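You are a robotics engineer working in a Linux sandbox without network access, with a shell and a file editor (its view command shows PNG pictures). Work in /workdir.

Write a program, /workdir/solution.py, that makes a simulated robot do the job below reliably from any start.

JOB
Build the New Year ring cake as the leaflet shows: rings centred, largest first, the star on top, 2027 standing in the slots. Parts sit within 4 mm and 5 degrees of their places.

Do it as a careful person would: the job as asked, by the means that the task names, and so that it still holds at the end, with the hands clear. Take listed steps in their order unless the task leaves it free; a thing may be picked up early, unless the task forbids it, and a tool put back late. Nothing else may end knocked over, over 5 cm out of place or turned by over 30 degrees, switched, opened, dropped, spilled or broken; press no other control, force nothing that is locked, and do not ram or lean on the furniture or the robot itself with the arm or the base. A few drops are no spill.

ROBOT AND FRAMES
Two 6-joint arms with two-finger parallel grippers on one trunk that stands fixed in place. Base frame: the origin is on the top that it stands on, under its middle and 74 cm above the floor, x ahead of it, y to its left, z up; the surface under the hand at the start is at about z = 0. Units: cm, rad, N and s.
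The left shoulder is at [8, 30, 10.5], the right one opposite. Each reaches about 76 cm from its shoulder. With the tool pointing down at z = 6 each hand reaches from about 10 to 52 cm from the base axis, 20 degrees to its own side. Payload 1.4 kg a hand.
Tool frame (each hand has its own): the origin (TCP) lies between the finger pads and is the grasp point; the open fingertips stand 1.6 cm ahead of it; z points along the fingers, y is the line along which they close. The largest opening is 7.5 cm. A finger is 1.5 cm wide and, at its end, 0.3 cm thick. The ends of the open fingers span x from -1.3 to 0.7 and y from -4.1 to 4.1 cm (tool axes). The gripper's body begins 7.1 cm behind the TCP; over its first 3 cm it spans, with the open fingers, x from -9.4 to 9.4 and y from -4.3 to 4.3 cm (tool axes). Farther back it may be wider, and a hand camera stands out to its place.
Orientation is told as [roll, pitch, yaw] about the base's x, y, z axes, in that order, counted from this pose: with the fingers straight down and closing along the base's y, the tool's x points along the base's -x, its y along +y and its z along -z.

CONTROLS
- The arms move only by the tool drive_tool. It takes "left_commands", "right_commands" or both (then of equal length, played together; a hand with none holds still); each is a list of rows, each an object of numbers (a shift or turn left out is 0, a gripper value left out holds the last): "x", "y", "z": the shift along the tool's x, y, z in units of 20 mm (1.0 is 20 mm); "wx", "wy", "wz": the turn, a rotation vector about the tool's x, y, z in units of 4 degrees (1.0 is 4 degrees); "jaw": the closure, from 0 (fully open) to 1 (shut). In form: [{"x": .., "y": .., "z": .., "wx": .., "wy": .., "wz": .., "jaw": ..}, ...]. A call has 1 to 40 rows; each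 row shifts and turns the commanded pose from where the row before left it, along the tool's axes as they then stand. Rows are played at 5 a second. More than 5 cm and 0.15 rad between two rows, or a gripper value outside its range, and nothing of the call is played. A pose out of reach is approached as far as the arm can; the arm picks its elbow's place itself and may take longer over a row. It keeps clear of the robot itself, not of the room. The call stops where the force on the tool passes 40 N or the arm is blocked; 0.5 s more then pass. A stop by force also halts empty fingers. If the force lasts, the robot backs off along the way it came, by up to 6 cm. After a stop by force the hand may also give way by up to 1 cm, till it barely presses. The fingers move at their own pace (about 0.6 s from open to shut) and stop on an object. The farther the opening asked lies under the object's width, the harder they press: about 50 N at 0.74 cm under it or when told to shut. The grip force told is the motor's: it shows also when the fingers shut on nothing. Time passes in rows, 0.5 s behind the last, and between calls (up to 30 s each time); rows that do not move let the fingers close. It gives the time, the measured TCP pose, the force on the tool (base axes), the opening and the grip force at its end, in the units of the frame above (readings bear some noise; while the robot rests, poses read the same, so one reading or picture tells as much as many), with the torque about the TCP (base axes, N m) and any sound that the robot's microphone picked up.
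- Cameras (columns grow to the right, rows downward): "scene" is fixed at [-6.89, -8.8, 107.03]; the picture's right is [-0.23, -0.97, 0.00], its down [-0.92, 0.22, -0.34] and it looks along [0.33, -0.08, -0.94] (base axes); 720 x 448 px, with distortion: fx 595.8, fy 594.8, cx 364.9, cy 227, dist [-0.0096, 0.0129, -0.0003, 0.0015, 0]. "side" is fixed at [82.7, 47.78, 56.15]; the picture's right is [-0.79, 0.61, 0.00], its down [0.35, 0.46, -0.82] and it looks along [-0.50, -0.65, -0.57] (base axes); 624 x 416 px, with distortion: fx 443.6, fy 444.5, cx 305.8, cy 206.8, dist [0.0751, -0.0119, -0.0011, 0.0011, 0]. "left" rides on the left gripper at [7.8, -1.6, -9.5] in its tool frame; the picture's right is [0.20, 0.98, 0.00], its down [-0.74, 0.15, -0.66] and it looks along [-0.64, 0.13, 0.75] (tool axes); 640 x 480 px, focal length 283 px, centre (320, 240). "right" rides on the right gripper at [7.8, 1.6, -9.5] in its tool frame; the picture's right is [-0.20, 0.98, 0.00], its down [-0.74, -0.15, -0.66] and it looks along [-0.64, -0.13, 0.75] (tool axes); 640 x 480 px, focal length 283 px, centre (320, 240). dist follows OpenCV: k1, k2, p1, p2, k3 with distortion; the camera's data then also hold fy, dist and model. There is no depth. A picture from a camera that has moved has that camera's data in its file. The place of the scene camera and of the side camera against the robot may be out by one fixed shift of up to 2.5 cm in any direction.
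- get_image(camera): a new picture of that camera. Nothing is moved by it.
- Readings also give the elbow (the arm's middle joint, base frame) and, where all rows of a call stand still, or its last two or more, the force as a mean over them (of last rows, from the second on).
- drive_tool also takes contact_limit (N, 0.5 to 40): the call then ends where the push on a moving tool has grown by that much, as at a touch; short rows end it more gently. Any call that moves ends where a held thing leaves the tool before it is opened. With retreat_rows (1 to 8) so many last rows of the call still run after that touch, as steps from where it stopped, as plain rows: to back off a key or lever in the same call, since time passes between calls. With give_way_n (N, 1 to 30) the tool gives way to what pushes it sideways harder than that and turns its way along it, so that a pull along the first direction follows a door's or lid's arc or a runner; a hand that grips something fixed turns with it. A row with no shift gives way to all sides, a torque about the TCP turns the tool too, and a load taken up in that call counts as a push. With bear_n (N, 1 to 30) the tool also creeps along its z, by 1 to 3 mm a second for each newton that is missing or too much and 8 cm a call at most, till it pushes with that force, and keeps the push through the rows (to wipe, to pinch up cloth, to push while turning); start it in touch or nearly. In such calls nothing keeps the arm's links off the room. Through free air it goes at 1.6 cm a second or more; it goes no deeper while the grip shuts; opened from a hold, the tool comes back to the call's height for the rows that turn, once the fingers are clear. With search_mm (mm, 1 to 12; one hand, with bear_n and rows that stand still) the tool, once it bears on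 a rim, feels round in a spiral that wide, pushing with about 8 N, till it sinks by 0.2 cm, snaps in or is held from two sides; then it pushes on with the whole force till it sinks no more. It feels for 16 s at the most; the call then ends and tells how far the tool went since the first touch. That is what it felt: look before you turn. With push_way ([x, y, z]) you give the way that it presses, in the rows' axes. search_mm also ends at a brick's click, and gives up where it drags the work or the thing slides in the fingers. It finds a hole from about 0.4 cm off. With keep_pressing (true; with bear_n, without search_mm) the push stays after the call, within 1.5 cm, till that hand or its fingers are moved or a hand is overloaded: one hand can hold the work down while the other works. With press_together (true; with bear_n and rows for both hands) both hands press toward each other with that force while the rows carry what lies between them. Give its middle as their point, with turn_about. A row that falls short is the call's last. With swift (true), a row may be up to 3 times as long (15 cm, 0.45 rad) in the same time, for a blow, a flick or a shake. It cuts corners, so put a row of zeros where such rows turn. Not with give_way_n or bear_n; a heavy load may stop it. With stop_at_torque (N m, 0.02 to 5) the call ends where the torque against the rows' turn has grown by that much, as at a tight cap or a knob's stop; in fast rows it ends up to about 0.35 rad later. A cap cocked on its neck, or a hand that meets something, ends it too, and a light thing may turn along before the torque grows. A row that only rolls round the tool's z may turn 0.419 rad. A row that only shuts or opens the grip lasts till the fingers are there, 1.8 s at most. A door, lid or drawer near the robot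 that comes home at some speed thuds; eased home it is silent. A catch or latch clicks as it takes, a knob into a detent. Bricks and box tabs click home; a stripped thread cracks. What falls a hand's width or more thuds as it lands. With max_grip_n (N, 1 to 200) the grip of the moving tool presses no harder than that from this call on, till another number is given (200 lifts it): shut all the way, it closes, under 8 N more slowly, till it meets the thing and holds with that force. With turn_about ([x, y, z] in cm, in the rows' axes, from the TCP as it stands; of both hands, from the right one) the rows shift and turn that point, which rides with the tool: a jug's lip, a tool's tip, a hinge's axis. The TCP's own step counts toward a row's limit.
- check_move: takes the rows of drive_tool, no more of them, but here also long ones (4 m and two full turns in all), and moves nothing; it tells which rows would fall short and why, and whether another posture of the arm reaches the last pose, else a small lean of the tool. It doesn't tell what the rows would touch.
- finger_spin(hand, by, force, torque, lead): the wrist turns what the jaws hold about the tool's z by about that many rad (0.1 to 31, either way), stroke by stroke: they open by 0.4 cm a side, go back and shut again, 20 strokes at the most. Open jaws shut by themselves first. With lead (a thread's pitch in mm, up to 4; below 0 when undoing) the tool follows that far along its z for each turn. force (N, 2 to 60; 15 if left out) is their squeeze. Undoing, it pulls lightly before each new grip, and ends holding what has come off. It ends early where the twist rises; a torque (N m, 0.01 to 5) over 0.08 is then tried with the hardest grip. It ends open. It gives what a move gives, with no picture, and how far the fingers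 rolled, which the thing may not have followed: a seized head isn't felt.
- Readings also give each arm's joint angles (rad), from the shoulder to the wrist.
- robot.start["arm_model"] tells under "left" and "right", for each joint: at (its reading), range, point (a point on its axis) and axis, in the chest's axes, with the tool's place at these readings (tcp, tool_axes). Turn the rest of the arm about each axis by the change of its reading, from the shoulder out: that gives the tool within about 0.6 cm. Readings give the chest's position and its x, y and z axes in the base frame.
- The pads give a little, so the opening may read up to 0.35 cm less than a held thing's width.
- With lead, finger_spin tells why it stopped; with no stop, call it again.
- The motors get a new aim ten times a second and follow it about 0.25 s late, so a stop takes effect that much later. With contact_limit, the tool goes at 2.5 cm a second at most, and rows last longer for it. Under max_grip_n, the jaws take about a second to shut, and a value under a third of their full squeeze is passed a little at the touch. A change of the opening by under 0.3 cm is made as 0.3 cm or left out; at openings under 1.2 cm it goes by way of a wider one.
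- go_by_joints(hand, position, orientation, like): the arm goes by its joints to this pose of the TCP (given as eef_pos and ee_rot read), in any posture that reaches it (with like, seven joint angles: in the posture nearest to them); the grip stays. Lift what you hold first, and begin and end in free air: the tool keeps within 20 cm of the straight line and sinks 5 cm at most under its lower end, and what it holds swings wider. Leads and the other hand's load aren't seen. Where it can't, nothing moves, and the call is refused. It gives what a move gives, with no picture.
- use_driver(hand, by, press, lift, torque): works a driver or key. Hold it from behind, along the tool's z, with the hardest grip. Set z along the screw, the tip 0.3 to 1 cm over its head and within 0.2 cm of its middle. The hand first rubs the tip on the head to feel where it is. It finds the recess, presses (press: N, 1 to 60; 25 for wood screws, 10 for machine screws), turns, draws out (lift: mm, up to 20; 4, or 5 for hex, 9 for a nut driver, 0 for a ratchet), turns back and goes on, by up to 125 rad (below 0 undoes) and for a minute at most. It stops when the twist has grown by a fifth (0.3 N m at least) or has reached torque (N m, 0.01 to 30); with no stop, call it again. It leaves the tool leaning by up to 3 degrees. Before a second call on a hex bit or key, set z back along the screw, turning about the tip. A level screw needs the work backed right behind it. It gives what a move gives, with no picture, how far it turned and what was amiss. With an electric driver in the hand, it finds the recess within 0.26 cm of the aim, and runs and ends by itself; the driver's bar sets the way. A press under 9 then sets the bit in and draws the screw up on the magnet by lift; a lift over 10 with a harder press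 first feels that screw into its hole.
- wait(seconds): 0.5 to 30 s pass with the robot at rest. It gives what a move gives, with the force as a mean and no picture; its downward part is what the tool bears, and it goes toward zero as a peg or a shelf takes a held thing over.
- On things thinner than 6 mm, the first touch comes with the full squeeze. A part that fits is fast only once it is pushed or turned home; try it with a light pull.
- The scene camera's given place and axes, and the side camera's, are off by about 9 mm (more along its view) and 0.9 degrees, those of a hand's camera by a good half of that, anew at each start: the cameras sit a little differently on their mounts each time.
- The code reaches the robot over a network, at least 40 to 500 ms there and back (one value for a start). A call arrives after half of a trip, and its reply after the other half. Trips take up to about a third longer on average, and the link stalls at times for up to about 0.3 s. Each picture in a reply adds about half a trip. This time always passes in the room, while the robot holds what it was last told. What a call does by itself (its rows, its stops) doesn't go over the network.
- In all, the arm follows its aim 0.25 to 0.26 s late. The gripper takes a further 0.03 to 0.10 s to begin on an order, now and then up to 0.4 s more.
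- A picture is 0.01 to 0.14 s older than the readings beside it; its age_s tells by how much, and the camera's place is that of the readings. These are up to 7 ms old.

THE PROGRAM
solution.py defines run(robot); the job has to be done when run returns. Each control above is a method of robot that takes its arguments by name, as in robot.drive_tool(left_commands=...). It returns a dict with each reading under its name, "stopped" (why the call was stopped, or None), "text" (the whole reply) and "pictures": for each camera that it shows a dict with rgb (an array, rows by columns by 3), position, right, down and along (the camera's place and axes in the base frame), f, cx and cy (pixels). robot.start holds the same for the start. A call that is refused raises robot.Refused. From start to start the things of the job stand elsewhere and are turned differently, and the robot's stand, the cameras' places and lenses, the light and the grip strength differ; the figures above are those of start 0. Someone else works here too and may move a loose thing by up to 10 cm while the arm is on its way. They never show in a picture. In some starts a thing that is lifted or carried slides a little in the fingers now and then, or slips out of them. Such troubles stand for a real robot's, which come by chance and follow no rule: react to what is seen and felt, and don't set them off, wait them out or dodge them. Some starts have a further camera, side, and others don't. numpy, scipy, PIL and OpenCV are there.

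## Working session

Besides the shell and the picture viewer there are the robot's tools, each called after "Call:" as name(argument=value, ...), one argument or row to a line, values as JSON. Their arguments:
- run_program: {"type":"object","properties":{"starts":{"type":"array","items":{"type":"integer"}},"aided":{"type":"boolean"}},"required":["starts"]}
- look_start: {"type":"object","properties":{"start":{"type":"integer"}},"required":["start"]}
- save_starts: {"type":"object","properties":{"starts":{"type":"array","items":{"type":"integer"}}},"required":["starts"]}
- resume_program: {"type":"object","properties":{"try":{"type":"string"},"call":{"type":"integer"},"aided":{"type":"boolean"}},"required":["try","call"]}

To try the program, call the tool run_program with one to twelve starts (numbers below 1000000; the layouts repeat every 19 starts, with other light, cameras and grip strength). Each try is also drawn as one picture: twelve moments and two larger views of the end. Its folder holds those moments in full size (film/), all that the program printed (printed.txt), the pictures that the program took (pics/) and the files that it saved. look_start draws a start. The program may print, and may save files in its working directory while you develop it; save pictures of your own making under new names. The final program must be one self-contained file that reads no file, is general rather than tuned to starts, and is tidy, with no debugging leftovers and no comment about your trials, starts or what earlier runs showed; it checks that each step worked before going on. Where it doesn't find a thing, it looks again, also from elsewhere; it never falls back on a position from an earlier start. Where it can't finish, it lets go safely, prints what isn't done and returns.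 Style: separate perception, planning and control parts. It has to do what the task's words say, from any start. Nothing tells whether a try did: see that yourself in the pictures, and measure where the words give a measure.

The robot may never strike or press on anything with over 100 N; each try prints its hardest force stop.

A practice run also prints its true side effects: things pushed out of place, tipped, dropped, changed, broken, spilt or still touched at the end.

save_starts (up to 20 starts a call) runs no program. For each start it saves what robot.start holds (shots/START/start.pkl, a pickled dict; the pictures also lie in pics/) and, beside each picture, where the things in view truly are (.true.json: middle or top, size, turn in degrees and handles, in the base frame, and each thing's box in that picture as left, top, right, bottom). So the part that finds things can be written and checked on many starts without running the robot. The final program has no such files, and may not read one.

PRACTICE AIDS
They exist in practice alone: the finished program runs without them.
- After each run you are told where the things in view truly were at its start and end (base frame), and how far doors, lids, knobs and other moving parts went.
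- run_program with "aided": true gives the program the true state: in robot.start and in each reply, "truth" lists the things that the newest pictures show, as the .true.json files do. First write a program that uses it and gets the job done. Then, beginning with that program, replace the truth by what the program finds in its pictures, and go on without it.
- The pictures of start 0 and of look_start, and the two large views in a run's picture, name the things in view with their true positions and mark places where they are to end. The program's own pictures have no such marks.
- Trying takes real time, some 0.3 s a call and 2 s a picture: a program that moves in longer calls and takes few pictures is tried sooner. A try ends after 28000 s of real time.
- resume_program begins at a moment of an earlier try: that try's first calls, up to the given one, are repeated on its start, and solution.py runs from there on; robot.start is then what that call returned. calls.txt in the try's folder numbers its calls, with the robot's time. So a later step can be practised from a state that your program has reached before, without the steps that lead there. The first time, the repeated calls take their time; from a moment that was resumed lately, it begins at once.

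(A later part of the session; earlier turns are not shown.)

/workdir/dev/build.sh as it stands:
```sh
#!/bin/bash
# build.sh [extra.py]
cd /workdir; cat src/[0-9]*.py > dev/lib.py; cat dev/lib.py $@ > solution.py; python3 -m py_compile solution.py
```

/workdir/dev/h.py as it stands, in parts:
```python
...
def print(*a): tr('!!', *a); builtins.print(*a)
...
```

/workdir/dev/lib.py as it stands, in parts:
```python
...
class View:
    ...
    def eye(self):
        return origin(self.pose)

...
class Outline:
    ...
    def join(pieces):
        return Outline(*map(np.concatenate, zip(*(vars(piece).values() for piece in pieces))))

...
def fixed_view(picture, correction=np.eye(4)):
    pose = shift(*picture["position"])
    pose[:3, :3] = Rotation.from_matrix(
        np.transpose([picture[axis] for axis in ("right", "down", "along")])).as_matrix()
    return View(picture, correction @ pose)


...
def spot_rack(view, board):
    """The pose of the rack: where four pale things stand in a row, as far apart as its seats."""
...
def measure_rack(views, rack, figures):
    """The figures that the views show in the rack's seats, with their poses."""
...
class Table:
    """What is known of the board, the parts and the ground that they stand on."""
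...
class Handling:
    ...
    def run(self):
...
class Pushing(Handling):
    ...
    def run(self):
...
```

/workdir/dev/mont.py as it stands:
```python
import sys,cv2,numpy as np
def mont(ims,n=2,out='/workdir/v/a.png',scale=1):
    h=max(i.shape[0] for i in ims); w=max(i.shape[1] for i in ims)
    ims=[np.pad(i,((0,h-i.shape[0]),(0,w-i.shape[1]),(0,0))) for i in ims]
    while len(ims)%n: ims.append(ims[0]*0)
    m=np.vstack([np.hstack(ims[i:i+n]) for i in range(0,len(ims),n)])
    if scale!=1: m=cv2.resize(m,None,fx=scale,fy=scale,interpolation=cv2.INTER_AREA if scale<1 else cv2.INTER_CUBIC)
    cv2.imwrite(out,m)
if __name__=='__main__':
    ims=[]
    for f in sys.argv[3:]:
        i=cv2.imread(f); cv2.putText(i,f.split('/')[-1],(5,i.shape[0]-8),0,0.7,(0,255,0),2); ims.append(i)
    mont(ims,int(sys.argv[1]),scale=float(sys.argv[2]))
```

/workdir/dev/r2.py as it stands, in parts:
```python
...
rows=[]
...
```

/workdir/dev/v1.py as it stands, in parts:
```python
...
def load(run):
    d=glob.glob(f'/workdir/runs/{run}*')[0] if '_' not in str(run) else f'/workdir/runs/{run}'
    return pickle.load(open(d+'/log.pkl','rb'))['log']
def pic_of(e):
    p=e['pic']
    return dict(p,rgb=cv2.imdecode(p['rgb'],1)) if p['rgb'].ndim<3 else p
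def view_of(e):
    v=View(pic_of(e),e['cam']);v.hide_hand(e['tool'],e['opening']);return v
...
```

```bash
cd /workdir; cat runs/057_start400/printed.txt | tail -5; tail -3 runs/057_start400/trace.txt; tail -2 runs/057_start400/calls.txt | cut -c1-200; ls runs/057_start400; free -m; cat /sys/fs/cgroup/memory.max 2>/dev/null; cd dev; ./build.sh; OMP_NUM_THREADS=1 python3 - <<'E'
from v1 import *
import resource
D=pickle.load(open('/tmp/rack.pkl','rb'));d=D['054_start320'];del D
m=lambda:resource.getrusage(0).ru_maxrss//1024
print(m());views=[view_of(e) for e in d['views']];print(m())
rack=spot_rack(fixed_view(pic_of(d['scene']),d['corr']['scene']),d['board']);print(m())
measure_rack(views,rack,Table([np.eye(4)]*2).figures);print(m())
print({k:(v.nbytes>>20,str(v.dtype)) for k,v in vars(views[0]).items() if hasattr(v,'nbytes') and v.nbytes>1e5})
E
```

```text
  88 calibrated right 9 [-2.74 -0.33] [ 0.55  0.05 -0.91 -1.02  2.13 -0.39]
  88 look_at [16.8 -2.   0.4] 0
  93 look_at [16.8 -2.   0.4] 1
46 93.7 s get_image
47 102.3 s drive_tool
calls.txt
film
film.png
pics
printed.txt
solution.py
trace.txt
               total        used        free      shared  buff/cache   available
Mem:            3984         306        3755          13          93        3678
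Swap:              0           0           0
274
274
326
825
{'rgb': (3, 'float32'), 'hidden': (0, 'uint8'), 'levels': (3, 'float32'), 'edge_maps': (18, 'float32'), 'blue': (1, 'float32'), 'hue': (2, 'float32'), 'cocoa': (1, 'float32'), 'golden': (1, 'float32'), 'colour': (3, 'float32'), 'redness': (1, 'float32')}
```

```bash
cd /workdir/dev; cat > r3.py <<'E'
import pickle,collections,numpy as np,sys,subprocess
subprocess.run(['python3','r2.py',*sys.argv[1:]],capture_output=True)
R=pickle.load(open('/tmp/rows.pkl','rb'))
for r in R:
    if r['z'] and float(r['ring'])>9 or r['ev']:
        foot=np.array([6,30 if r['arm']=='l' else -30])
        print(r['run'],r['t'],r['ring'],r['pitch'],'R%.0f'%np.hypot(*(r['a'][:2]-foot)),'z%.1f'%r['a'][2],'z',' '.join('%.0f'%(10*z) for z in r['z']),'| x',' '.join('%.0f'%(10*z) for z in r['x']),'|',*r['open'][:2],'off',r['off'] and round(r['off'],2),*r['ev'])
E
python3 r3.py 057
```

```text
401 135 16.0 -0.2 R19 z0.4 z 0 -0 0 -0 -1 -2 | x -1 -2 -2 -3 -3 -2 | 1.4 1.36 off 0.04
401 195 14.8 -0.4 R45 z0.4 z -0 -2 -1 -2 -2 -3 -4 -4 | x -1 -1 0 0 -0 1 1 1 | 1.48 1.4 off 0.19
401 263 13.6 -0.2 R33 z0.4 z -1 -0 -0 -1 -1 -1 -1 | x 0 0 -0 -0 -0 0 0 | 1.44 1.4 off 0.06
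401 324 12.4 -0.4 R33 z0.4 z 0 -1 -0 -1 -1 -1 | x 0 4 4 4 4 4 | 1.48 1.36 off 0.11
401 373 11.2 -0.4 R26 z0.4 z -1 -1 -0 -1 0 1 0 0 | x 1 1 -1 0 -0 -0 -0 -0 | 1.44 1.44 off 0.04
401 523 10.0 -0.3 R38 z0.4 z 0 -1 -0 -0 0 0 0 | x -0 1 1 0 0 0 0 | 1.48 1.36 off 0.04
401 674 7.6 -0.3 R43 z9.6 z  | x  | off None DROP
401 768 7.6 -0.3 R41 z11.0 z  | x  | off None s too much in the fingers
401 822 7.6 -0.3 R41 z11.0 z -4 | x 3 | 1.33 off None DROP
401 893 7.6 -0.3 R40 z11.0 z  | x  | off None DROP
401 1024 8.8 -0.3 R43 z9.6 z  | x  | off None s too much in the fingers
401 1198 7.6 -0.3 R43 z10.9 z 1 1 | x -0 -0 | 1.48 1.01 off None DROP
410 174 16.0 -0.3 R18 z0.4 z 0 -1 -2 -1 -2 -3 | x -0 -1 0 -0 -0 -0 | 1.4 1.4 off 0.0
410 255 14.8 -0.4 R37 z0.4 z -0 -2 -1 -3 -4 -5 -6 -7 | x -1 -2 -1 -2 -2 -2 0 2 | 1.42 1.4 off 0.42
410 396 13.6 -0.3 R33 z0.4 z 0 -1 -1 -1 -2 -2 -2 -4 | x 0 -0 -0 0 0 0 0 0 | 1.46 1.37 off 0.54
410 493 13.6 -0.6 R48 z4.0 z  | x  | off None  ring is not where it was
410 555 13.6 -0.6 R48 z4.0 z  | x  | off None  ring is not where it was
410 678 12.4 -0.4 R26 z0.4 z -1 -2 -1 -4 -5 | x -2 -2 0 -1 -0 | 1.43 1.42 off 0.36
410 806 11.2 -0.4 R18 z0.4 z -0 -3 -4 -6 -6 | x -0 -3 -3 -2 -2 | 1.45 1.33 off 0.1
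410 928 11.2 -0.4 R48 z6.8 z 0 -1 -2 -2 -2 | x -1 -0 -2 -1 -1 | 1.25 1.25 off 36.59
410 1020 12.4 -0.3 R43 z5.4 z 3 -3 | x -1 -8 | 1.38 1.25 off None the left arm cannot reach
410 1242 12.4 -0.7 R50 z4.3 z 0 -0 0 -2 -3 -3 | x -0 1 1 1 3 3 | 1.34 1.24 off 0.2
410 1306 11.2 -0.4 R25 z0.1 z -1 -1 -0 -0 -1 -1 -2 -2 | x 2 2 2 1 1 1 1 1 | 1.28 1.27 off 0.36
410 1454 10.0 -0.3 R37 z0.4 z 0 -1 -1 -1 -1 -1 | x -0 -0 -0 -0 -1 -0 | 1.44 1.42 off 0.14
411 153 16.0 -0.4 R47 z0.4 z -0 -1 -1 -1 -1 | x 1 1 1 3 3 | 1.41 1.39 off 0.01
411 209 14.8 -0.5 R53 z0.4 z -0 -2 -2 -5 -7 -7 -8 | x 2 3 4 2 5 7 7 | 1.41 1.41 off 0.49
411 381 14.8 -0.1 R36 z2.6 z -1 -4 -4 | x 3 4 4 | 1.18 1.18 off None DROP
411 475 14.8 0.1 R37 z2.6 z -2 -4 -3 -2 -3 | x 6 6 6 6 5 | 1.16 1.16 off 0.13
411 536 13.6 -0.3 R50 z0.4 z 0 -1 -1 -2 -2 -2 | x -0 -1 -1 -1 -1 -1 | 1.43 1.41 off 0.01
411 597 12.4 -0.1 R36 z0.4 z 0 -1 -1 -4 -4 -4 | x -0 -0 -0 -0 -0 -0 | 1.43 1.43 off 0.13
411 658 11.2 -0.1 R38 z0.4 z 1 -0 | x 0 0 | 1.48 1.35 off None DROP
411 744 11.2 -0.1 R43 z0.3 z 1 0 1 0 -0 -0 | x 1 1 1 1 1 1 | 1.31 1.35 off 0.2
411 810 10.0 -0.2 R46 z0.4 z -0 -0 -1 -0 -0 | x 0 -0 -0 -0 -0 | 1.41 1.41 off 33.2
411 875 10.0 -0.5 R54 z0.0 z -1 -1 -1 -2 -1 -1 | x 1 0 0 1 1 1 | 1.43 1.41 off 0.1
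412 139 16.0 -0.3 R48 z0.4 z 0 -1 -1 -1 -2 -2 | x 1 1 2 1 2 1 | 1.47 1.38 off 0.1
412 194 14.8 -0.5 R54 z0.4 z -0 -1 -1 -2 -4 -5 | x 0 1 1 0 0 -0 | 1.44 1.35 off 0.28
412 276 13.6 -0.4 R50 z0.4 z 0 -1 -1 -1 -2 -3 -4 -4 | x -0 1 1 1 1 1 1 -1 | 1.44 1.38 off 0.1
412 345 12.4 -0.2 R37 z0.4 z 1 0 0 -0 -0 -1 -1 | x -0 1 1 1 1 1 1 | 1.5 1.41 off 0.14
412 402 11.2 -0.2 R39 z0.4 z 0 -0 0 -1 -1 -1 -1 -2 | x 0 0 -0 -0 -0 -0 -0 -0 | 1.44 1.41 off 0.1
412 471 10.0 0.1 R42 z0.4 z -1 -2 -2 -2 -2 | x -1 -1 -1 -1 -1 | 1.44 1.41 off 33.04
412 528 10.0 -0.4 R53 z0.0 z 0 -1 -0 -1 -0 | x -1 -1 -1 -1 -1 | 1.41 1.38 off 0.14
413 142 16.0 -0.2 R42 z0.4 z 1 -1 -1 -1 -1 -2 -2 | x 0 0 0 0 0 0 0 | 1.44 1.38 off 0.17
413 192 14.8 -0.3 R51 z0.4 z 1 -2 -2 -2 -2 | x -1 2 2 3 3 | 1.41 1.34 off 0.06
413 247 13.6 -0.2 R44 z0.4 z 1 -0 -0 -2 -2 -3 -3 -3 | x 0 1 0 -0 -0 -0 -0 -0 | 1.47 1.38 off 0.3
413 331 12.4 -0.0 R33 z0.4 z -0 -1 -1 -1 -2 | x -1 -1 -1 -0 -0 | 1.44 1.38 off 0.11
413 375 11.2 -0.0 R38 z0.4 z 1 0 0 0 -2 -1 -1 | x 1 1 1 0 1 1 1 | 1.44 1.44 off 0.26
413 456 11.2 -0.1 R32 z6.8 z -0 -1 -10 | x -1 -1 -1 | 1.44 1.31 off None DROP
414 146 16.0 -0.2 R40 z0.4 z 0 -1 -1 -1 -1 -1 -2 | x 1 1 1 0 0 0 0 | 1.47 1.39 off 0.1
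414 201 14.8 0.1 R41 z0.4 z -0 -2 -2 -2 -3 -4 -4 | x 1 -0 -1 -0 -0 -0 -0 | 1.49 1.41 off 0.0
414 258 13.6 -0.2 R40 z0.4 z 0 -1 -0 -1 -2 -2 | x 0 0 0 0 0 0 | 1.41 1.36 off 0.1
414 310 12.4 -0.1 R23 z0.4 z 0 1 1 -1 -2 -2 | x 1 1 1 0 -0 -0 | 1.41 1.41 off 0.1
414 359 11.2 0.1 R35 z0.4 z 0 -1 -1 -1 -1 -2 -2 -3 | x 1 0 0 0 0 0 0 0 | 1.47 1.41 off 0.14
414 420 10.0 -0.5 R53 z0.4 z -0 -1 -5 | x -0 -0 4 | 1.45 1.36 off None DROP
414 503 10.0 -0.2 R29 z8.2 z -2 -2 -8 | x 2 2 4 | 1.39 0.99 off None DROP
414 580 11.2 -0.1 R29 z6.8 z -2 -3 -4 | x 1 -5 -6 | 1.41 1.09 off None DROP
414 718 11.2 -0.1 R30 z6.8 z -0 -0 -1 -1 -1 -1 | x -2 -2 -2 -2 -2 -2 | 1.36 1.34 off 1.02
414 764 11.2 -0.3 R31 z6.8 z  | x  | off None e is now the measured one
414 849 11.2 -0.0 R28 z6.6 z 7 7 6 6 6 6 6 6 | x 2 2 2 2 2 2 2 2 | 1.34 1.32 off 46.28
414 916 12.4 -0.3 R29 z5.4 z -4 | x 1 | 1.22 off None DROP
414 1005 12.4 0.2 R26 z3.7 z 5 4 4 4 4 | x 3 1 1 2 2 | 1.47 1.47 off 0.1
414 1050 11.2 0.1 R36 z0.3 z 0 -2 -2 -1 -2 -2 -2 -2 | x -2 -1 -1 -1 -1 -1 -1 -1 | 1.51 1.36 off 0.1
414 1123 11.2 0.2 R31 z6.8 z  | x  | off None  ring is not where it was
414 1137 11.2 0.2 R31 z6.8 z  | x  | off None  ring is not where it was
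414 1150 10.0 -0.2 R32 z0.5 z -0 -1 -1 -1 -1 -1 -0 | x 0 0 0 0 0 0 0 | 1.3 1.3 off 1.0
414 1214 10.0 -0.3 R31 z8.2 z  | x  | off None  ring is not where it was
414 1230 10.0 -0.3 R31 z8.2 z  | x  | off None  ring is not where it was
414 1251 10.0 -0.3 R31 z8.2 z  | x  | off None  ring is not where it was
414 1278 10.0 -0.3 R31 z8.2 z  | x  | off None  ring is not where it was
414 1303 10.0 -0.3 R31 z8.2 z  | x  | off None  ring is not where it was
414 1319 10.0 -0.2 R31 z8.2 z  | x  | off None DROP
414 1373 10.0 -0.3 R31 z8.2 z -3 | x 3 | 1.39 off None DROP
414 1479 10.0 -0.2 R31 z8.2 z -1 -2 -1 -2 -3 -3 -3 | x -1 -1 -1 -1 1 3 3 | 1.36 1.34 off 0.36
414 1563 10.0 -0.1 R30 z8.2 z -1 -2 -4 -4 -4 -4 -4 -4 | x -2 -2 -4 -4 -4 -4 -4 -4 | 1.18 1.18 off 41.09
414 1634 11.2 -0.1 R31 z6.8 z -1 -2 -2 -2 | x -4 -5 -6 -6 | 1.41 1.41 off 0.41
414 1690 11.2 -0.1 R31 z6.8 z -3 -3 -4 -4 | x -4 -4 -4 -4 | 1.18 1.18 off 0.51
414 1724 11.2 -0.1 R31 z6.8 z -4 -3 -3 -3 -3 -3 | x -4 -4 -4 -4 -4 -4 | 1.18 1.18 off 0.5 does not get to its place , a figure 2, a figure 7.
```

```bash
cd /workdir; wc -l src/*; free -m; nproc; cat src/40_view.py; cat src/80_builder.py
```

```text
   134 src/10_geometry.py
   180 src/20_arm_model.py
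   278 src/30_parts.py
   337 src/40_view.py
   130 src/42_board.py
    96 src/44_ring.py
   135 src/46_solid.py
   324 src/48_parts_seen.py
   511 src/60_plan.py
   230 src/70_arm.py
   410 src/75_handling.py
   302 src/80_builder.py
  3067 total
               total        used        free      shared  buff/cache   available
Mem:            3984         357        3355          13         510        3627
Swap:              0           0           0
2
# ======================================================================================
# Perception: pictures and the fitting of outlines
# ======================================================================================

DOUGH_HUE = np.array([0.34, 0.62])


def blurred(image, sigma=0.7):
    return cv2.GaussianBlur(image.astype(np.float32), (0, 0), sigma)


class View:
    """A picture, its camera's pose in the world, the pixels that the hand hides, and spheres
    (x, y, z, radius) that stand for other things that may be in the way."""

    def __init__(self, picture, pose):
        self.rgb = picture["rgb"].astype(np.float32)
        self.pose = pose
        self.focal = np.array([picture["f"], picture.get("fy", picture["f"])])
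        self.centre = np.array([picture["cx"], picture["cy"]]) - 0.5
        self.distortion = picture.get("dist", [0.0, 0.0])
        self.hidden = np.ones(self.rgb.shape[:2], np.uint8)
        self.hidden[4:-4, 4:-4] = 0
        self.blockers = np.zeros((0, 4))

    @property
    def eye(self):
        return origin(self.pose)

    def moved(self, correction=np.eye(4)):
        """A copy with a corrected pose, in which more can be hidden."""
        view = copy.copy(self)
        view.pose, view.hidden = correction @ self.pose, self.hidden.copy()
        return view

    def among(self, parts):
        """A copy in which these parts hide what lies behind them."""
        view = copy.copy(self)
        view.blockers = np.vstack([self.blockers] + [part.body(part.pose) for part in parts])
        return view

    def unblocked(self, points):
        rays, centres = points - self.eye, self.blockers[:, :3] - self.eye
        depths = unit(rays) @ centres.T
        pierced = length(centres) ** 2 - depths ** 2 < self.blockers[:, 3] ** 2
        return ~(pierced & (depths < length(rays)[:, None] - 0.5)).any(1)

    @cached_property
    def colour(self):
        return blurred(self.rgb, 0.5)

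    @cached_property
    def warmth(self):
        """Red against blue, free of shading: high on cake and gold, low on slate and trays."""
        red, blue = self.rgb[..., 0], self.rgb[..., 2]
        return blurred((red - blue) / (red + blue + 20))

    @cached_property
    def slate(self):
        """1 on what is dark and cold."""
        return np.clip(1.5 - self.warmth / 0.06, 0, 1) * np.clip(3.5 - self.brightness / 0.2, 0, 1)

    @cached_property
    def glow(self):
        """Red less blue in linear light, in which a blurred edge keeps its place."""
        linear = (self.rgb / 255) ** 2.2
        return blurred(linear[..., 0] - linear[..., 2])

    @cached_property
    def hue(self):
        """Red against green and green against blue, as logarithms."""
        levels = np.log(blurred(self.rgb) + 6)
        return levels[..., :2] - levels[..., 1:]

    @cached_property
    def redness(self):
        """Red against green, beyond what the light gives to the grey gripper in a hand's view."""
        return self.hue[..., 0] - max(np.median(self.hue[-40:-10, 200:-200, 0]), 0.0)

    @cached_property
    def levels(self):
        return np.log(blurred(self.rgb, 0.6) + 25)

    @cached_property
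    def dough(self):
        """About 1 on the rings, half that on gold and wood, and 0 on grey and in deep shade."""
        tint = np.clip((self.hue / DOUGH_HUE).min(2), 0, 1.2)
        lit = np.percentile(self.brightness[tint >= np.percentile(tint, 90)], 70)
        return tint * np.clip(2 * self.brightness / lit - 0.5, 0, 1)

    @cached_property
    def blue(self):
        return np.log(blurred(self.rgb[..., 2], 0.6) + 20)

    @cached_property
    def cocoa(self):
        """High on what is dark and reddish."""
        return self.hue @ np.float32([0.8, -0.3]) - 0.4 * np.log(blurred(self.rgb[..., 1]) + 20)

    @cached_property
    def golden(self):
        return self.hue[..., 1] - 0.5 * self.hue[..., 0]

    @cached_property
    def icing(self):
        """High on and near thin white lines."""
        lines = cv2.morphologyEx(self.blue, cv2.MORPH_TOPHAT, np.ones((7, 7), np.uint8))
        return blurred(np.clip(lines / 0.3, 0, 1), 2.0)

    @cached_property
    def brightness(self):
        return blurred(self.rgb.max(2) / 255, 0.6)

    @cached_property
    def edge_maps(self):
        """For eight directions, how clearly an edge across them is near: finely and roughly."""
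        slopes = np.stack([cv2.Sobel(self.levels, -1, *way) / 4 for way in ((1, 0), (0, 1))], -1)
        size = length(slopes.reshape(*slopes.shape[:2], 6)) + 1e-6
        alignments = length(np.swapaxes(slopes @ np.float32(circle(16)[:8, :2].T), 2, 3))
        edges = (alignments / size[..., None]) ** 8 * np.clip(size / 0.15 - 0.4, 0, 1)[..., None]
        maps = np.array([blurred(cv2.dilate(edges, np.ones((width, width))), 0.5 * width + 0.5)
                         for width in (1, 3)])
        return maps - 0.7 * maps.mean(-1, keepdims=True)

    def pixels(self, points):
        local = apply(inverse(self.pose), points)
        flat = local[..., :2] / np.maximum(local[..., 2:], 0.5)
        if self.distortion[0]:
            square = np.minimum((flat ** 2).sum(-1, keepdims=True), 1.5)
            flat = flat * (1 + self.distortion[0] * square + self.distortion[1] * square ** 2)
        return flat * self.focal + self.centre

    def indices(self, pixels):
        rows, columns = self.hidden.shape
        return (np.clip(pixels[..., 1] + 0.5, 0, rows - 1).astype(int),
                np.clip(pixels[..., 0] + 0.5, 0, columns - 1).astype(int))

    def nearest(self, image, pixels):
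        return image[self.indices(pixels)]

    def sample(self, image, pixels):
        return cv2.remap(image, pixels.astype(np.float32), None, cv2.INTER_LINEAR,
                         borderMode=cv2.BORDER_REPLICATE)

    def shows(self, pixels):
        return self.nearest(self.hidden, pixels) == 0

    def hide(self, points, border=3):
        """Marks the pixels that a convex body with these corners covers."""
        hull = cv2.convexHull(np.clip(self.pixels(points), -3000, 3000).round().astype(np.int32))
        cv2.fillPoly(self.hidden, [hull], 1)
        cv2.polylines(self.hidden, [hull], True, 1, 2 * border + 1)

    def hide_hand(self, tool, opening):
        for sign, names in itertools.product((-1, 1), (
                ("tip", "nail", "knee", "heel", "back"),
                ("knee", "shoulder", "back", "root", "far root", "far shoulder"))):
            corners = np.array([FINGER[name] for name in names])
            self.hide(apply(tool, (corners + (0, opening / 2, 0)) * (1, sign, 1)))
        self.hide(apply(tool, np.stack(grid((-8.8, 0.0), (-6.5, 6.5), (-12.0, -5.4)), -1)))


@dataclass
class Outline:
    """Points on a thing's edges, the edges' directions, the way inward and each edge's kind."""

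    points: np.ndarray
    along: np.ndarray
    inward: np.ndarray
    kind: np.ndarray = 0

    def __post_init__(self):
        self.kind = np.broadcast_to(self.kind, len(self.points))

    @staticmethod
    def line(start, end, inward, count, trim=0.1, kind=0):
        start, end = np.array(start, float), np.array(end, float)
        shares = trim + (1 - 2 * trim) * (np.arange(count) + 0.5) / count
        return Outline(start + np.outer(shares, end - start),
                       np.tile(unit(end - start), (count, 1)), np.tile(inward, (count, 1)), kind)

    @staticmethod
    def join(pieces):
        return Outline(*map(np.concatenate, zip(*(vars(piece).values() for piece in pieces))))

    def __getitem__(self, chosen):
        return Outline(*(values[chosen] for values in vars(self).values()))

    def thinned(self, count):
        return self[np.linspace(0, len(self.points) - 1, min(count, len(self.points))).astype(int)]

    def seen_in(self, view, pose):
        """The pixels of the points, and unit normals there that point inward."""
        pixels = view.pixels(apply(pose, self.points))
        along = unit(view.pixels(apply(pose, self.points + 0.01 * self.along)) - pixels)
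        inward = view.pixels(apply(pose, self.points + 0.01 * self.inward)) - pixels
        normals = along[:, ::-1] * (1, -1)
        return pixels, normals * np.where((normals * inward).sum(1) < 0, -1, 1)[:, None]


def outline_in(view, model, pose):
    """What the view shows of a model's outline."""
    outline = model.outline(apply(np.linalg.inv(pose), view.eye))
    points = apply(pose, outline.points)
    return outline[view.shows(view.pixels(points)) & view.unblocked(points)]


@dataclass
class Fit:
    """A measured pose, and how many of the outline's visible points bear it out."""

    pose: np.ndarray
    values: np.ndarray
    covariance: np.ndarray = None
    count: int = 0
    share: float = 0.0
    support: float = 0.0

    @property
    def sound(self):
        return self.share > 0.55 and self.count > 25


def scan(view, image, pixels, normals, reach, margin):
    """The image along each normal, in half pixels, out to reach and a margin more."""
    offsets = np.arange(-reach - margin, reach + margin + 0.01, 0.5)
    return view.sample(image, pixels[:, None] + normals[:, None] * offsets[:, None])


def find_peaks(values):
    """For each scan, the offset (px) of its peak from its middle, and the peak's height."""
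    best = values.argmax(1)
    inner = np.clip(best, 1, values.shape[1] - 2)
    before, peak, after = (values[np.arange(len(best)), inner + k] for k in (-1, 0, 1))
    fraction = np.clip(0.5 * (before - after) / np.minimum(before - 2 * peak + after, -1e-9), -1, 1)
    return (inner + fraction - (values.shape[1] - 1) / 2) / 2, np.where(best == inner, peak, 0.0)


def find_steps(view, image, pixels, normals, reach):
    profile = scan(view, image, pixels, normals, reach, 1)
    return find_peaks(profile[:, 4:] - profile[:, :-4])


def centred(view, pixels, normals, offsets):
    """The offsets, moved to where the colour is half way between the edge's two sides."""
    colours = scan(view, view.colour, pixels + normals * offsets[:, None], normals, 2, 0)
    colours = colours - colours[:, :1]
    shares = (colours * colours[:, -1:]).sum(-1) / ((colours[:, -1:] ** 2).sum(-1) + 1e-6)
    return offsets + 2 - np.trapezoid(np.clip(shares, 0, 1), dx=0.5)


def around(pose):
    return lambda values: pose @ from_step(values)


def fit_outline(view, model, place, spread, reaches, values=None):
    """Moves a model till its outline lies on the picture's edges.

    place gives the model's pose for some values, which are expected within spread of zero.
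    reaches are the distances (px) within which edges are sought, round by round.
    """
    spread = np.asarray(spread, float)
    values = np.zeros(len(spread)) if values is None else values
    stiffness = np.diag(spread ** -2)
    for reach in reaches:
        pose = place(values)
        outline = outline_in(view, model, pose)
        if len(outline.points) < 8:
            return Fit(pose, values)
        pixels, normals = outline.seen_in(view, pose)
        offsets, found = model.edges(view, pose, outline, pixels, normals, reach)
        targets = pixels + normals * offsets[:, None]
        scale = max(model.roughness, reach / 5)
        for _ in range(4):
            poses = place(values + 1e-4 * np.eye(len(values) + 1, len(values), -1))
            errors = ((targets - view.pixels(apply(poses, outline.points))) * normals).sum(-1)
            error, slope = errors[0], (errors[0] - errors[1:]) / 1e-4
            weighted = slope * found / (1 + (error / scale) ** 2) / (2 * scale) ** 2
            information = weighted @ slope.T + stiffness
            values = values + np.linalg.solve(information, weighted @ error - stiffness @ values)
    agreeing = found & (np.abs(error) < 2 * model.roughness)
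    closeness = found / (1 + (error / model.roughness / 1.5) ** 2)
    return Fit(place(values), values, np.linalg.inv(information), agreeing.sum(), agreeing.mean(),
               closeness.sum() * closeness.mean())


def joint_score(views, model, poses, **options):
    """How well the views together show the model, at poses that are much like the first."""
    def score(view):
        outline = model.outline(apply(np.linalg.inv(poses[0]), view.eye))
        outline = outline[view.unblocked(apply(poses[0], outline.points))].thinned(130)
        return model.score(view, outline, poses, **options)

    return sum(map(score, views))


def search(views, model, place, spread, leads=1):
    """The values within spread for which the model scores best, by ever narrower draws
    about each of the best first ones."""
    def draw(best, share, count):
        drawn = best[np.arange(count) % len(best)]
        drawn = np.vstack([best, drawn + random.normal(size=drawn.shape) * spread * share])
        return drawn[np.argsort(-joint_score(views, model, place(drawn)))]

    random = np.random.default_rng(0)
    first = draw(np.zeros((1, len(spread))), 1.0, 2000)
    return [draw(draw(first[lead:4 * leads:leads], 0.35, 600)[:8], 0.12, 400)[0]
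            for lead in range(leads)]


def best_of(fits):
    return max(fits, key=lambda fit: fit.support)


def mean_shown(view, pixels, values):
    """The mean over the points in view; at least half of all points count."""
    shown = view.shows(pixels)
    return (values * shown).sum(-1) / np.maximum(shown.sum(-1), 0.5 * shown.shape[-1] + 1e-9)


def edge_match(view, outline, poses, roughly):
    """For poses that are turned alike, how well edges of the picture run along the outline."""
    _, normals = outline.seen_in(view, poses[0])
    directions = np.round(np.arctan2(normals[:, 1], normals[:, 0]) * 8 / np.pi).astype(int) % 8
    pixels = view.pixels(apply(poses, outline.points))
    edges = view.edge_maps[int(roughly)]
    return mean_shown(view, pixels, edges[(*view.indices(pixels), directions)])


def contrast(view, image, outline, poses, depth, limits=(-np.inf, np.inf)):
    """For each pose, the mean rise of the image across the outline."""
    inner, outer = (view.pixels(apply(poses, outline.points + sign * depth * outline.inward))
                    for sign in (1, -1))
    rise = np.clip(view.nearest(image, inner) - view.nearest(image, outer), *limits)
    return mean_shown(view, inner, rise * view.shows(outer))


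# ======================================================================================
# Control: looking for things
# ======================================================================================


TIME_ALLOWED = 2480.0


class Scout:
    """Finds the board and the parts: roughly from afar, then exactly with a hand's camera."""

    LOOKOUT = np.array([0.0, -0.05, 1.5, 1.45, np.pi / 2, 0.0])

    def __init__(self, robot, arms, table):
        self.robot, self.arms, self.table = robot, arms, table
        self.first_overview = []
        self.corrections = {camera: np.eye(4) for camera in ("scene", "side")
                            if camera in robot.start["pictures"]}

    def mind_the_time(self):
        if max(arm.time for arm in self.arms) > TIME_ALLOWED:
            raise Defeat("the time is up")

    def park(self, but=None):
        for arm in self.arms:
            if arm is not but and length(arm.joints - arm.parked) > 0.3:
                arm.go(arm.parked, self.table.room())

    def overviews(self):
        """Views of the whole table: by the fixed cameras, then by the raised hands."""
        for camera, correction in self.corrections.items():
            self.park()
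            picture = self.robot.get_image(camera=camera)["pictures"][camera]
            yield camera, fixed_view(picture, correction)
        for arm in self.arms:
            self.park(but=arm)
            arm.go(self.LOOKOUT, self.table.room())
            yield arm.side, arm.look()

    def find_board(self):
        for camera, view in itertools.chain(self.overviews(), self.overviews()):
            if (seen := find_board(view)) is not None:
                return camera, view, seen
        raise Defeat("the board is nowhere to be seen")

    def survey(self):
        table = self.table
        camera, view, seen = self.find_board()
        table.board = levelled(seen, 0.0)
        view = view.moved(table.board @ inverse(seen))
        if camera in self.corrections:
            self.corrections[camera] = table.board @ inverse(seen)
        spots = spots_about(origin(table.board) + TRAY_TOP * UP, 60.0, 0.35)
        for ring in table.rings:
            scores = spot_ring(view, ring, spots)
            if scores.max() > 0.88:
                ring.pose = shift(*spots[scores > scores.max() - 0.02].mean(0))
                ring.lost = False
        table.map_ground()
        self.first_overview = [(camera, view)]
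        distances = [length(origin(arm.foot) - origin(table.board)) for arm in self.arms]
        for arm, distance in zip(self.arms, distances):
            arm.handicap = min((distance - min(distances)) / 10, 2.0)

    def take_stock(self):
        """While the board is bare: calibrates the arms, and finds the parts and their trays."""
        table, views = self.table, []
        for arm in sorted(self.arms, key=lambda arm: -arm.handicap):
            if not arm.calibration.sightings:
                self.park(but=arm)
                views += arm.calibrate(table)
        rack = spot_rack(self.first_overview[0][1], table.board)
        for figure, pose in measure_rack(views, rack, table.figures):
            figure.pose, figure.lost = pose, False
        for part in table.parts:
            if part.lost:
                self.find(part, self.first_overview)
        table.map_ground()
        for rings in table.batches():
            _, view = self.look_at(np.mean([origin(ring.pose) for ring in rings], 0), [], self.arms)
            yaw = measure_heading(view, rings, yaw_of(table.board) - np.pi / 2) if view else 0.0
            for ring in rings:
                ring.pose = upright(*origin(ring.pose), yaw)
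        table.map_trays()

    def hints(self, part, views):
        """Places where the part may be, the likeliest first."""
        table = self.table
        if part.pose is not None:
            yield origin(part.pose)
        spots = spots_about(WORKPLACE + TRAY_TOP * UP, REACH, 0.4)
        astray = np.maximum(outside(region_around(table.ground), spots), 0)
        spots, astray = spots[astray < 20], astray[astray < 20]
        for _, view in itertools.chain(views, self.overviews()):
            if isinstance(part, Ring):
                scores = spot_ring(view, part, spots)
            else:
                view = view.moved()
                for other in table.known():
                    hide_part(view, other, other.pose, 4)
                scores = spot_solids(view, spots)
            yield from peaks(spots, scores - 0.015 * astray, 1 if isinstance(part, Ring) else 3)

    def find(self, part, views=()):
        """Looks for a lost part till it turns up, or another that may be lying on it."""
        for spot in self.hints(part, views):
            eyes, arms = [], self.arms
            while len(eyes) < 3:
                arm, view = self.look_at(spot, eyes, arms)
                if view is None:
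                    break
                eyes, arms = [*eyes, view.eye], [arm]
                if len(eyes) > 1:
                    self.examine(spot, arm.views[-4:])
                if not part.lost or part.pose is not None and self.table.in_doubt:
                    part.searches = 0
                    return
        part.searches += 1
        raise (Trouble if part.searches < 2 else Defeat)(f"{part.name} is nowhere to be seen")

    def look_at(self, target, eyes, arms, front=None):
        """The arm that can look at the target best, and its view; None if it is out of reach."""
        self.mind_the_time()
        room = self.table.room()
        (cost, joints), arm = min(((plan_view(arm, target, eyes, room, front), arm)
                                   for arm in arms), key=lambda plan: plan[0][0])
        if not np.isfinite(cost):
            return arm, None
        self.park(but=arm)
        arm.go(joints, room)
        arm.views.append(arm.look())
        return arm, arm.views[-1]

    def examine(self, spot, views):
        """Takes note of all the lost parts that the views show near the spot."""
        table = self.table
        for view, part in itertools.product(views, table.known()):
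            if not isinstance(part, Ring):
                hide_part(view, part, part.pose)
        kinds = {part.name: part for part in table.parts if part.lost}.values()
        views, taken = [view.among(table.known()) for view in views], []
        for kind, pose in recognise(views, kinds, table.search_spots(spot, 11.0)):
            part = next((one for one in table.parts if one.lost and one.name == kind.name), None)
            if part and not any(part.clashes(pose, other) for other in taken):
                part.pose, part.lost = straightened(pose), False
                taken.append(part)
                table.in_doubt |= table.over_board(pose)

    def inspect(self):
        """Measures anew all that is on the board; from more sides if any is not as it was."""
        table, views, eyes = self.table, [], []
        parts, stack = table.left_on_board(), table.stack()
        middle, top = (origin(table.rings[level].goal(table.board))
                       for level in (len(stack) // 2, len(stack) * 4 // 5))
        slots = apply(table.board, (SLOT_AHEAD + 2, 0.0, 5.0)), UP - table.board[:3, 0]
        poses = {}
        for ring in stack:
            if (height := table.stack_height(ring.pose)) is not None:
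                ring.pose = levelled(ring.pose, height)
        for target, front in [slots if table.toppings() else (middle, None), (top, None)] * 2:
            if (view := self.look_at(target, eyes, self.arms, front)[1]) is None:
                continue
            eyes.append(view.eye)
            if (error := board_error(view, table.board, stack, table.toppings())) is not None:
                views.append(view.moved(inverse(error)))
            if len(views) > 1:
                poses = {part: measure_in_views([view.among(table.others(part)) for view in views],
                                                part, 0.6) for part in parts}
                if all(pose is not None and length(origin(pose) - origin(part.pose)) < 0.25
                       for part, pose in poses.items()):
                    break
        table.in_doubt = False
        if not views:
            return self.follow_board()
        for part, pose in poses.items():
            part.lost, part.pose = pose is None, part.pose if pose is None else pose
        for part in poses:
            part.lost &= not any(tilt_of(other.pose) < 0.06 for other in table.above(part))

    def follow_board(self):
        """Finds the board again, and takes it that what stood on it has gone along."""
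        table = self.table
        seen = levelled(self.find_board()[2], 0.0)
        for part in table.on_board():
            part.pose = seen @ inverse(table.board) @ part.pose
        table.board = seen


# ======================================================================================
# Control: the job
# ======================================================================================


class Builder:
    MOVES_PER_PART = 12
    TROUBLES = 25

    def __init__(self, robot):
        self.robot = robot
        self.arms = [Arm(robot, "right"), Arm(robot, "left")]
        self.table = Table([arm.foot for arm in self.arms])
        self.scout = Scout(robot, self.arms, self.table)
        self.figures = []
        self.inspected = False

    def build(self):
        for arm in self.arms:
            arm.wake()
        self.scout.survey()
        for _ in range(self.TROUBLES):
            try:
                while self.step():
                    self.scout.mind_the_time()
                return
            except (Trouble, self.robot.Refused) as trouble:
                print(f"Trouble: {trouble}")
        raise Defeat("too much has gone wrong")

    def step(self):
        """Does the next thing that the job needs; tells whether there was any."""
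        table = self.table
        if table.in_doubt:
            self.scout.inspect()
            self.inspected = True
        elif not table.trays:
            self.scout.take_stock()
        elif lost := [part for part in table.parts if part.lost]:
            self.scout.find(lost[0])
        elif (part := self.next_part()) is not None:
            self.advance(part)
        else:
            table.in_doubt = not self.inspected
            return table.in_doubt
        return True

    def in_place(self, part):
        """Whether the part is near enough to its place; the aim is closer while it lies free."""
        if part.lost or self.table.board is None:
            return False
        aside, up, turned_by = part.offset(self.table.board)
        limit = 0.39 if part.nudges > 2 else 0.34 if self.table.above(part) else part.aim
        return aside < limit and up < 0.4 and turned_by < 0.07

    def next_part(self):
        """The first part, in the leaflet's order, that is not in its place."""
        table = self.table
        for part in [*table.rings, table.star]:
            if not self.in_place(part):
                return part
        if not self.figures:
            for figure, slot in plan_figures(self.arms, table):
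                figure.slot = slot
                self.figures.append(figure)
        return next((figure for figure in self.figures if not self.in_place(figure)), None)

    def advance(self, part):
        """Takes one step toward putting the part in its place."""
        table = self.table
        first, kind = part, Pushing
        if not (table.pushable(part) and (plan := plan_push(self.arms, table, part)).cost < 25):
            first = table.next_to_move(part)
            kind = handling_for(first)
            plan = plan_move(self.arms, table, first, aside=first is not part)
        if not np.isfinite(plan.cost):
            raise Defeat(f"{first.name} is out of reach")
        self.scout.park(but=plan.arm)
        first.moves += 1
        if first.moves > self.MOVES_PER_PART:
            raise Defeat(f"{first.name} does not get to its place")
        first.nudges += length(origin(plan.goal) - origin(first.pose)) < NUDGE
        for arm in self.arms:
            arm.views.clear()
        self.inspected = False
        handling = kind(table, first, plan)
        pick = handling.pick
        try:
            handling.run()
        except (Trouble, self.robot.Refused):
            first.failed_picks.append(pick)
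            table.in_doubt |= table.over_board(first.pose) and bool(table.stack())
            raise

    def finish(self):
        """Lets go, takes the hands away and tells what is not done."""
        try:
            for arm in self.arms:
                if arm.holding:
                    arm.release(FULL_OPENING)
            self.scout.park()
        except (Trouble, self.robot.Refused) as trouble:
            print(f"The arms could not be parked: {trouble}")
        left = [part.name for part in self.table.parts if not self.in_place(part)]
        print(f"Not in place: {', '.join(left)}." if left else "The cake is built.")


def run(robot):
    builder = Builder(robot)
    try:
        builder.build()
    except (Defeat, Trouble, robot.Refused) as defeat:
        print(f"Giving up: {defeat}")
    builder.finish()
```

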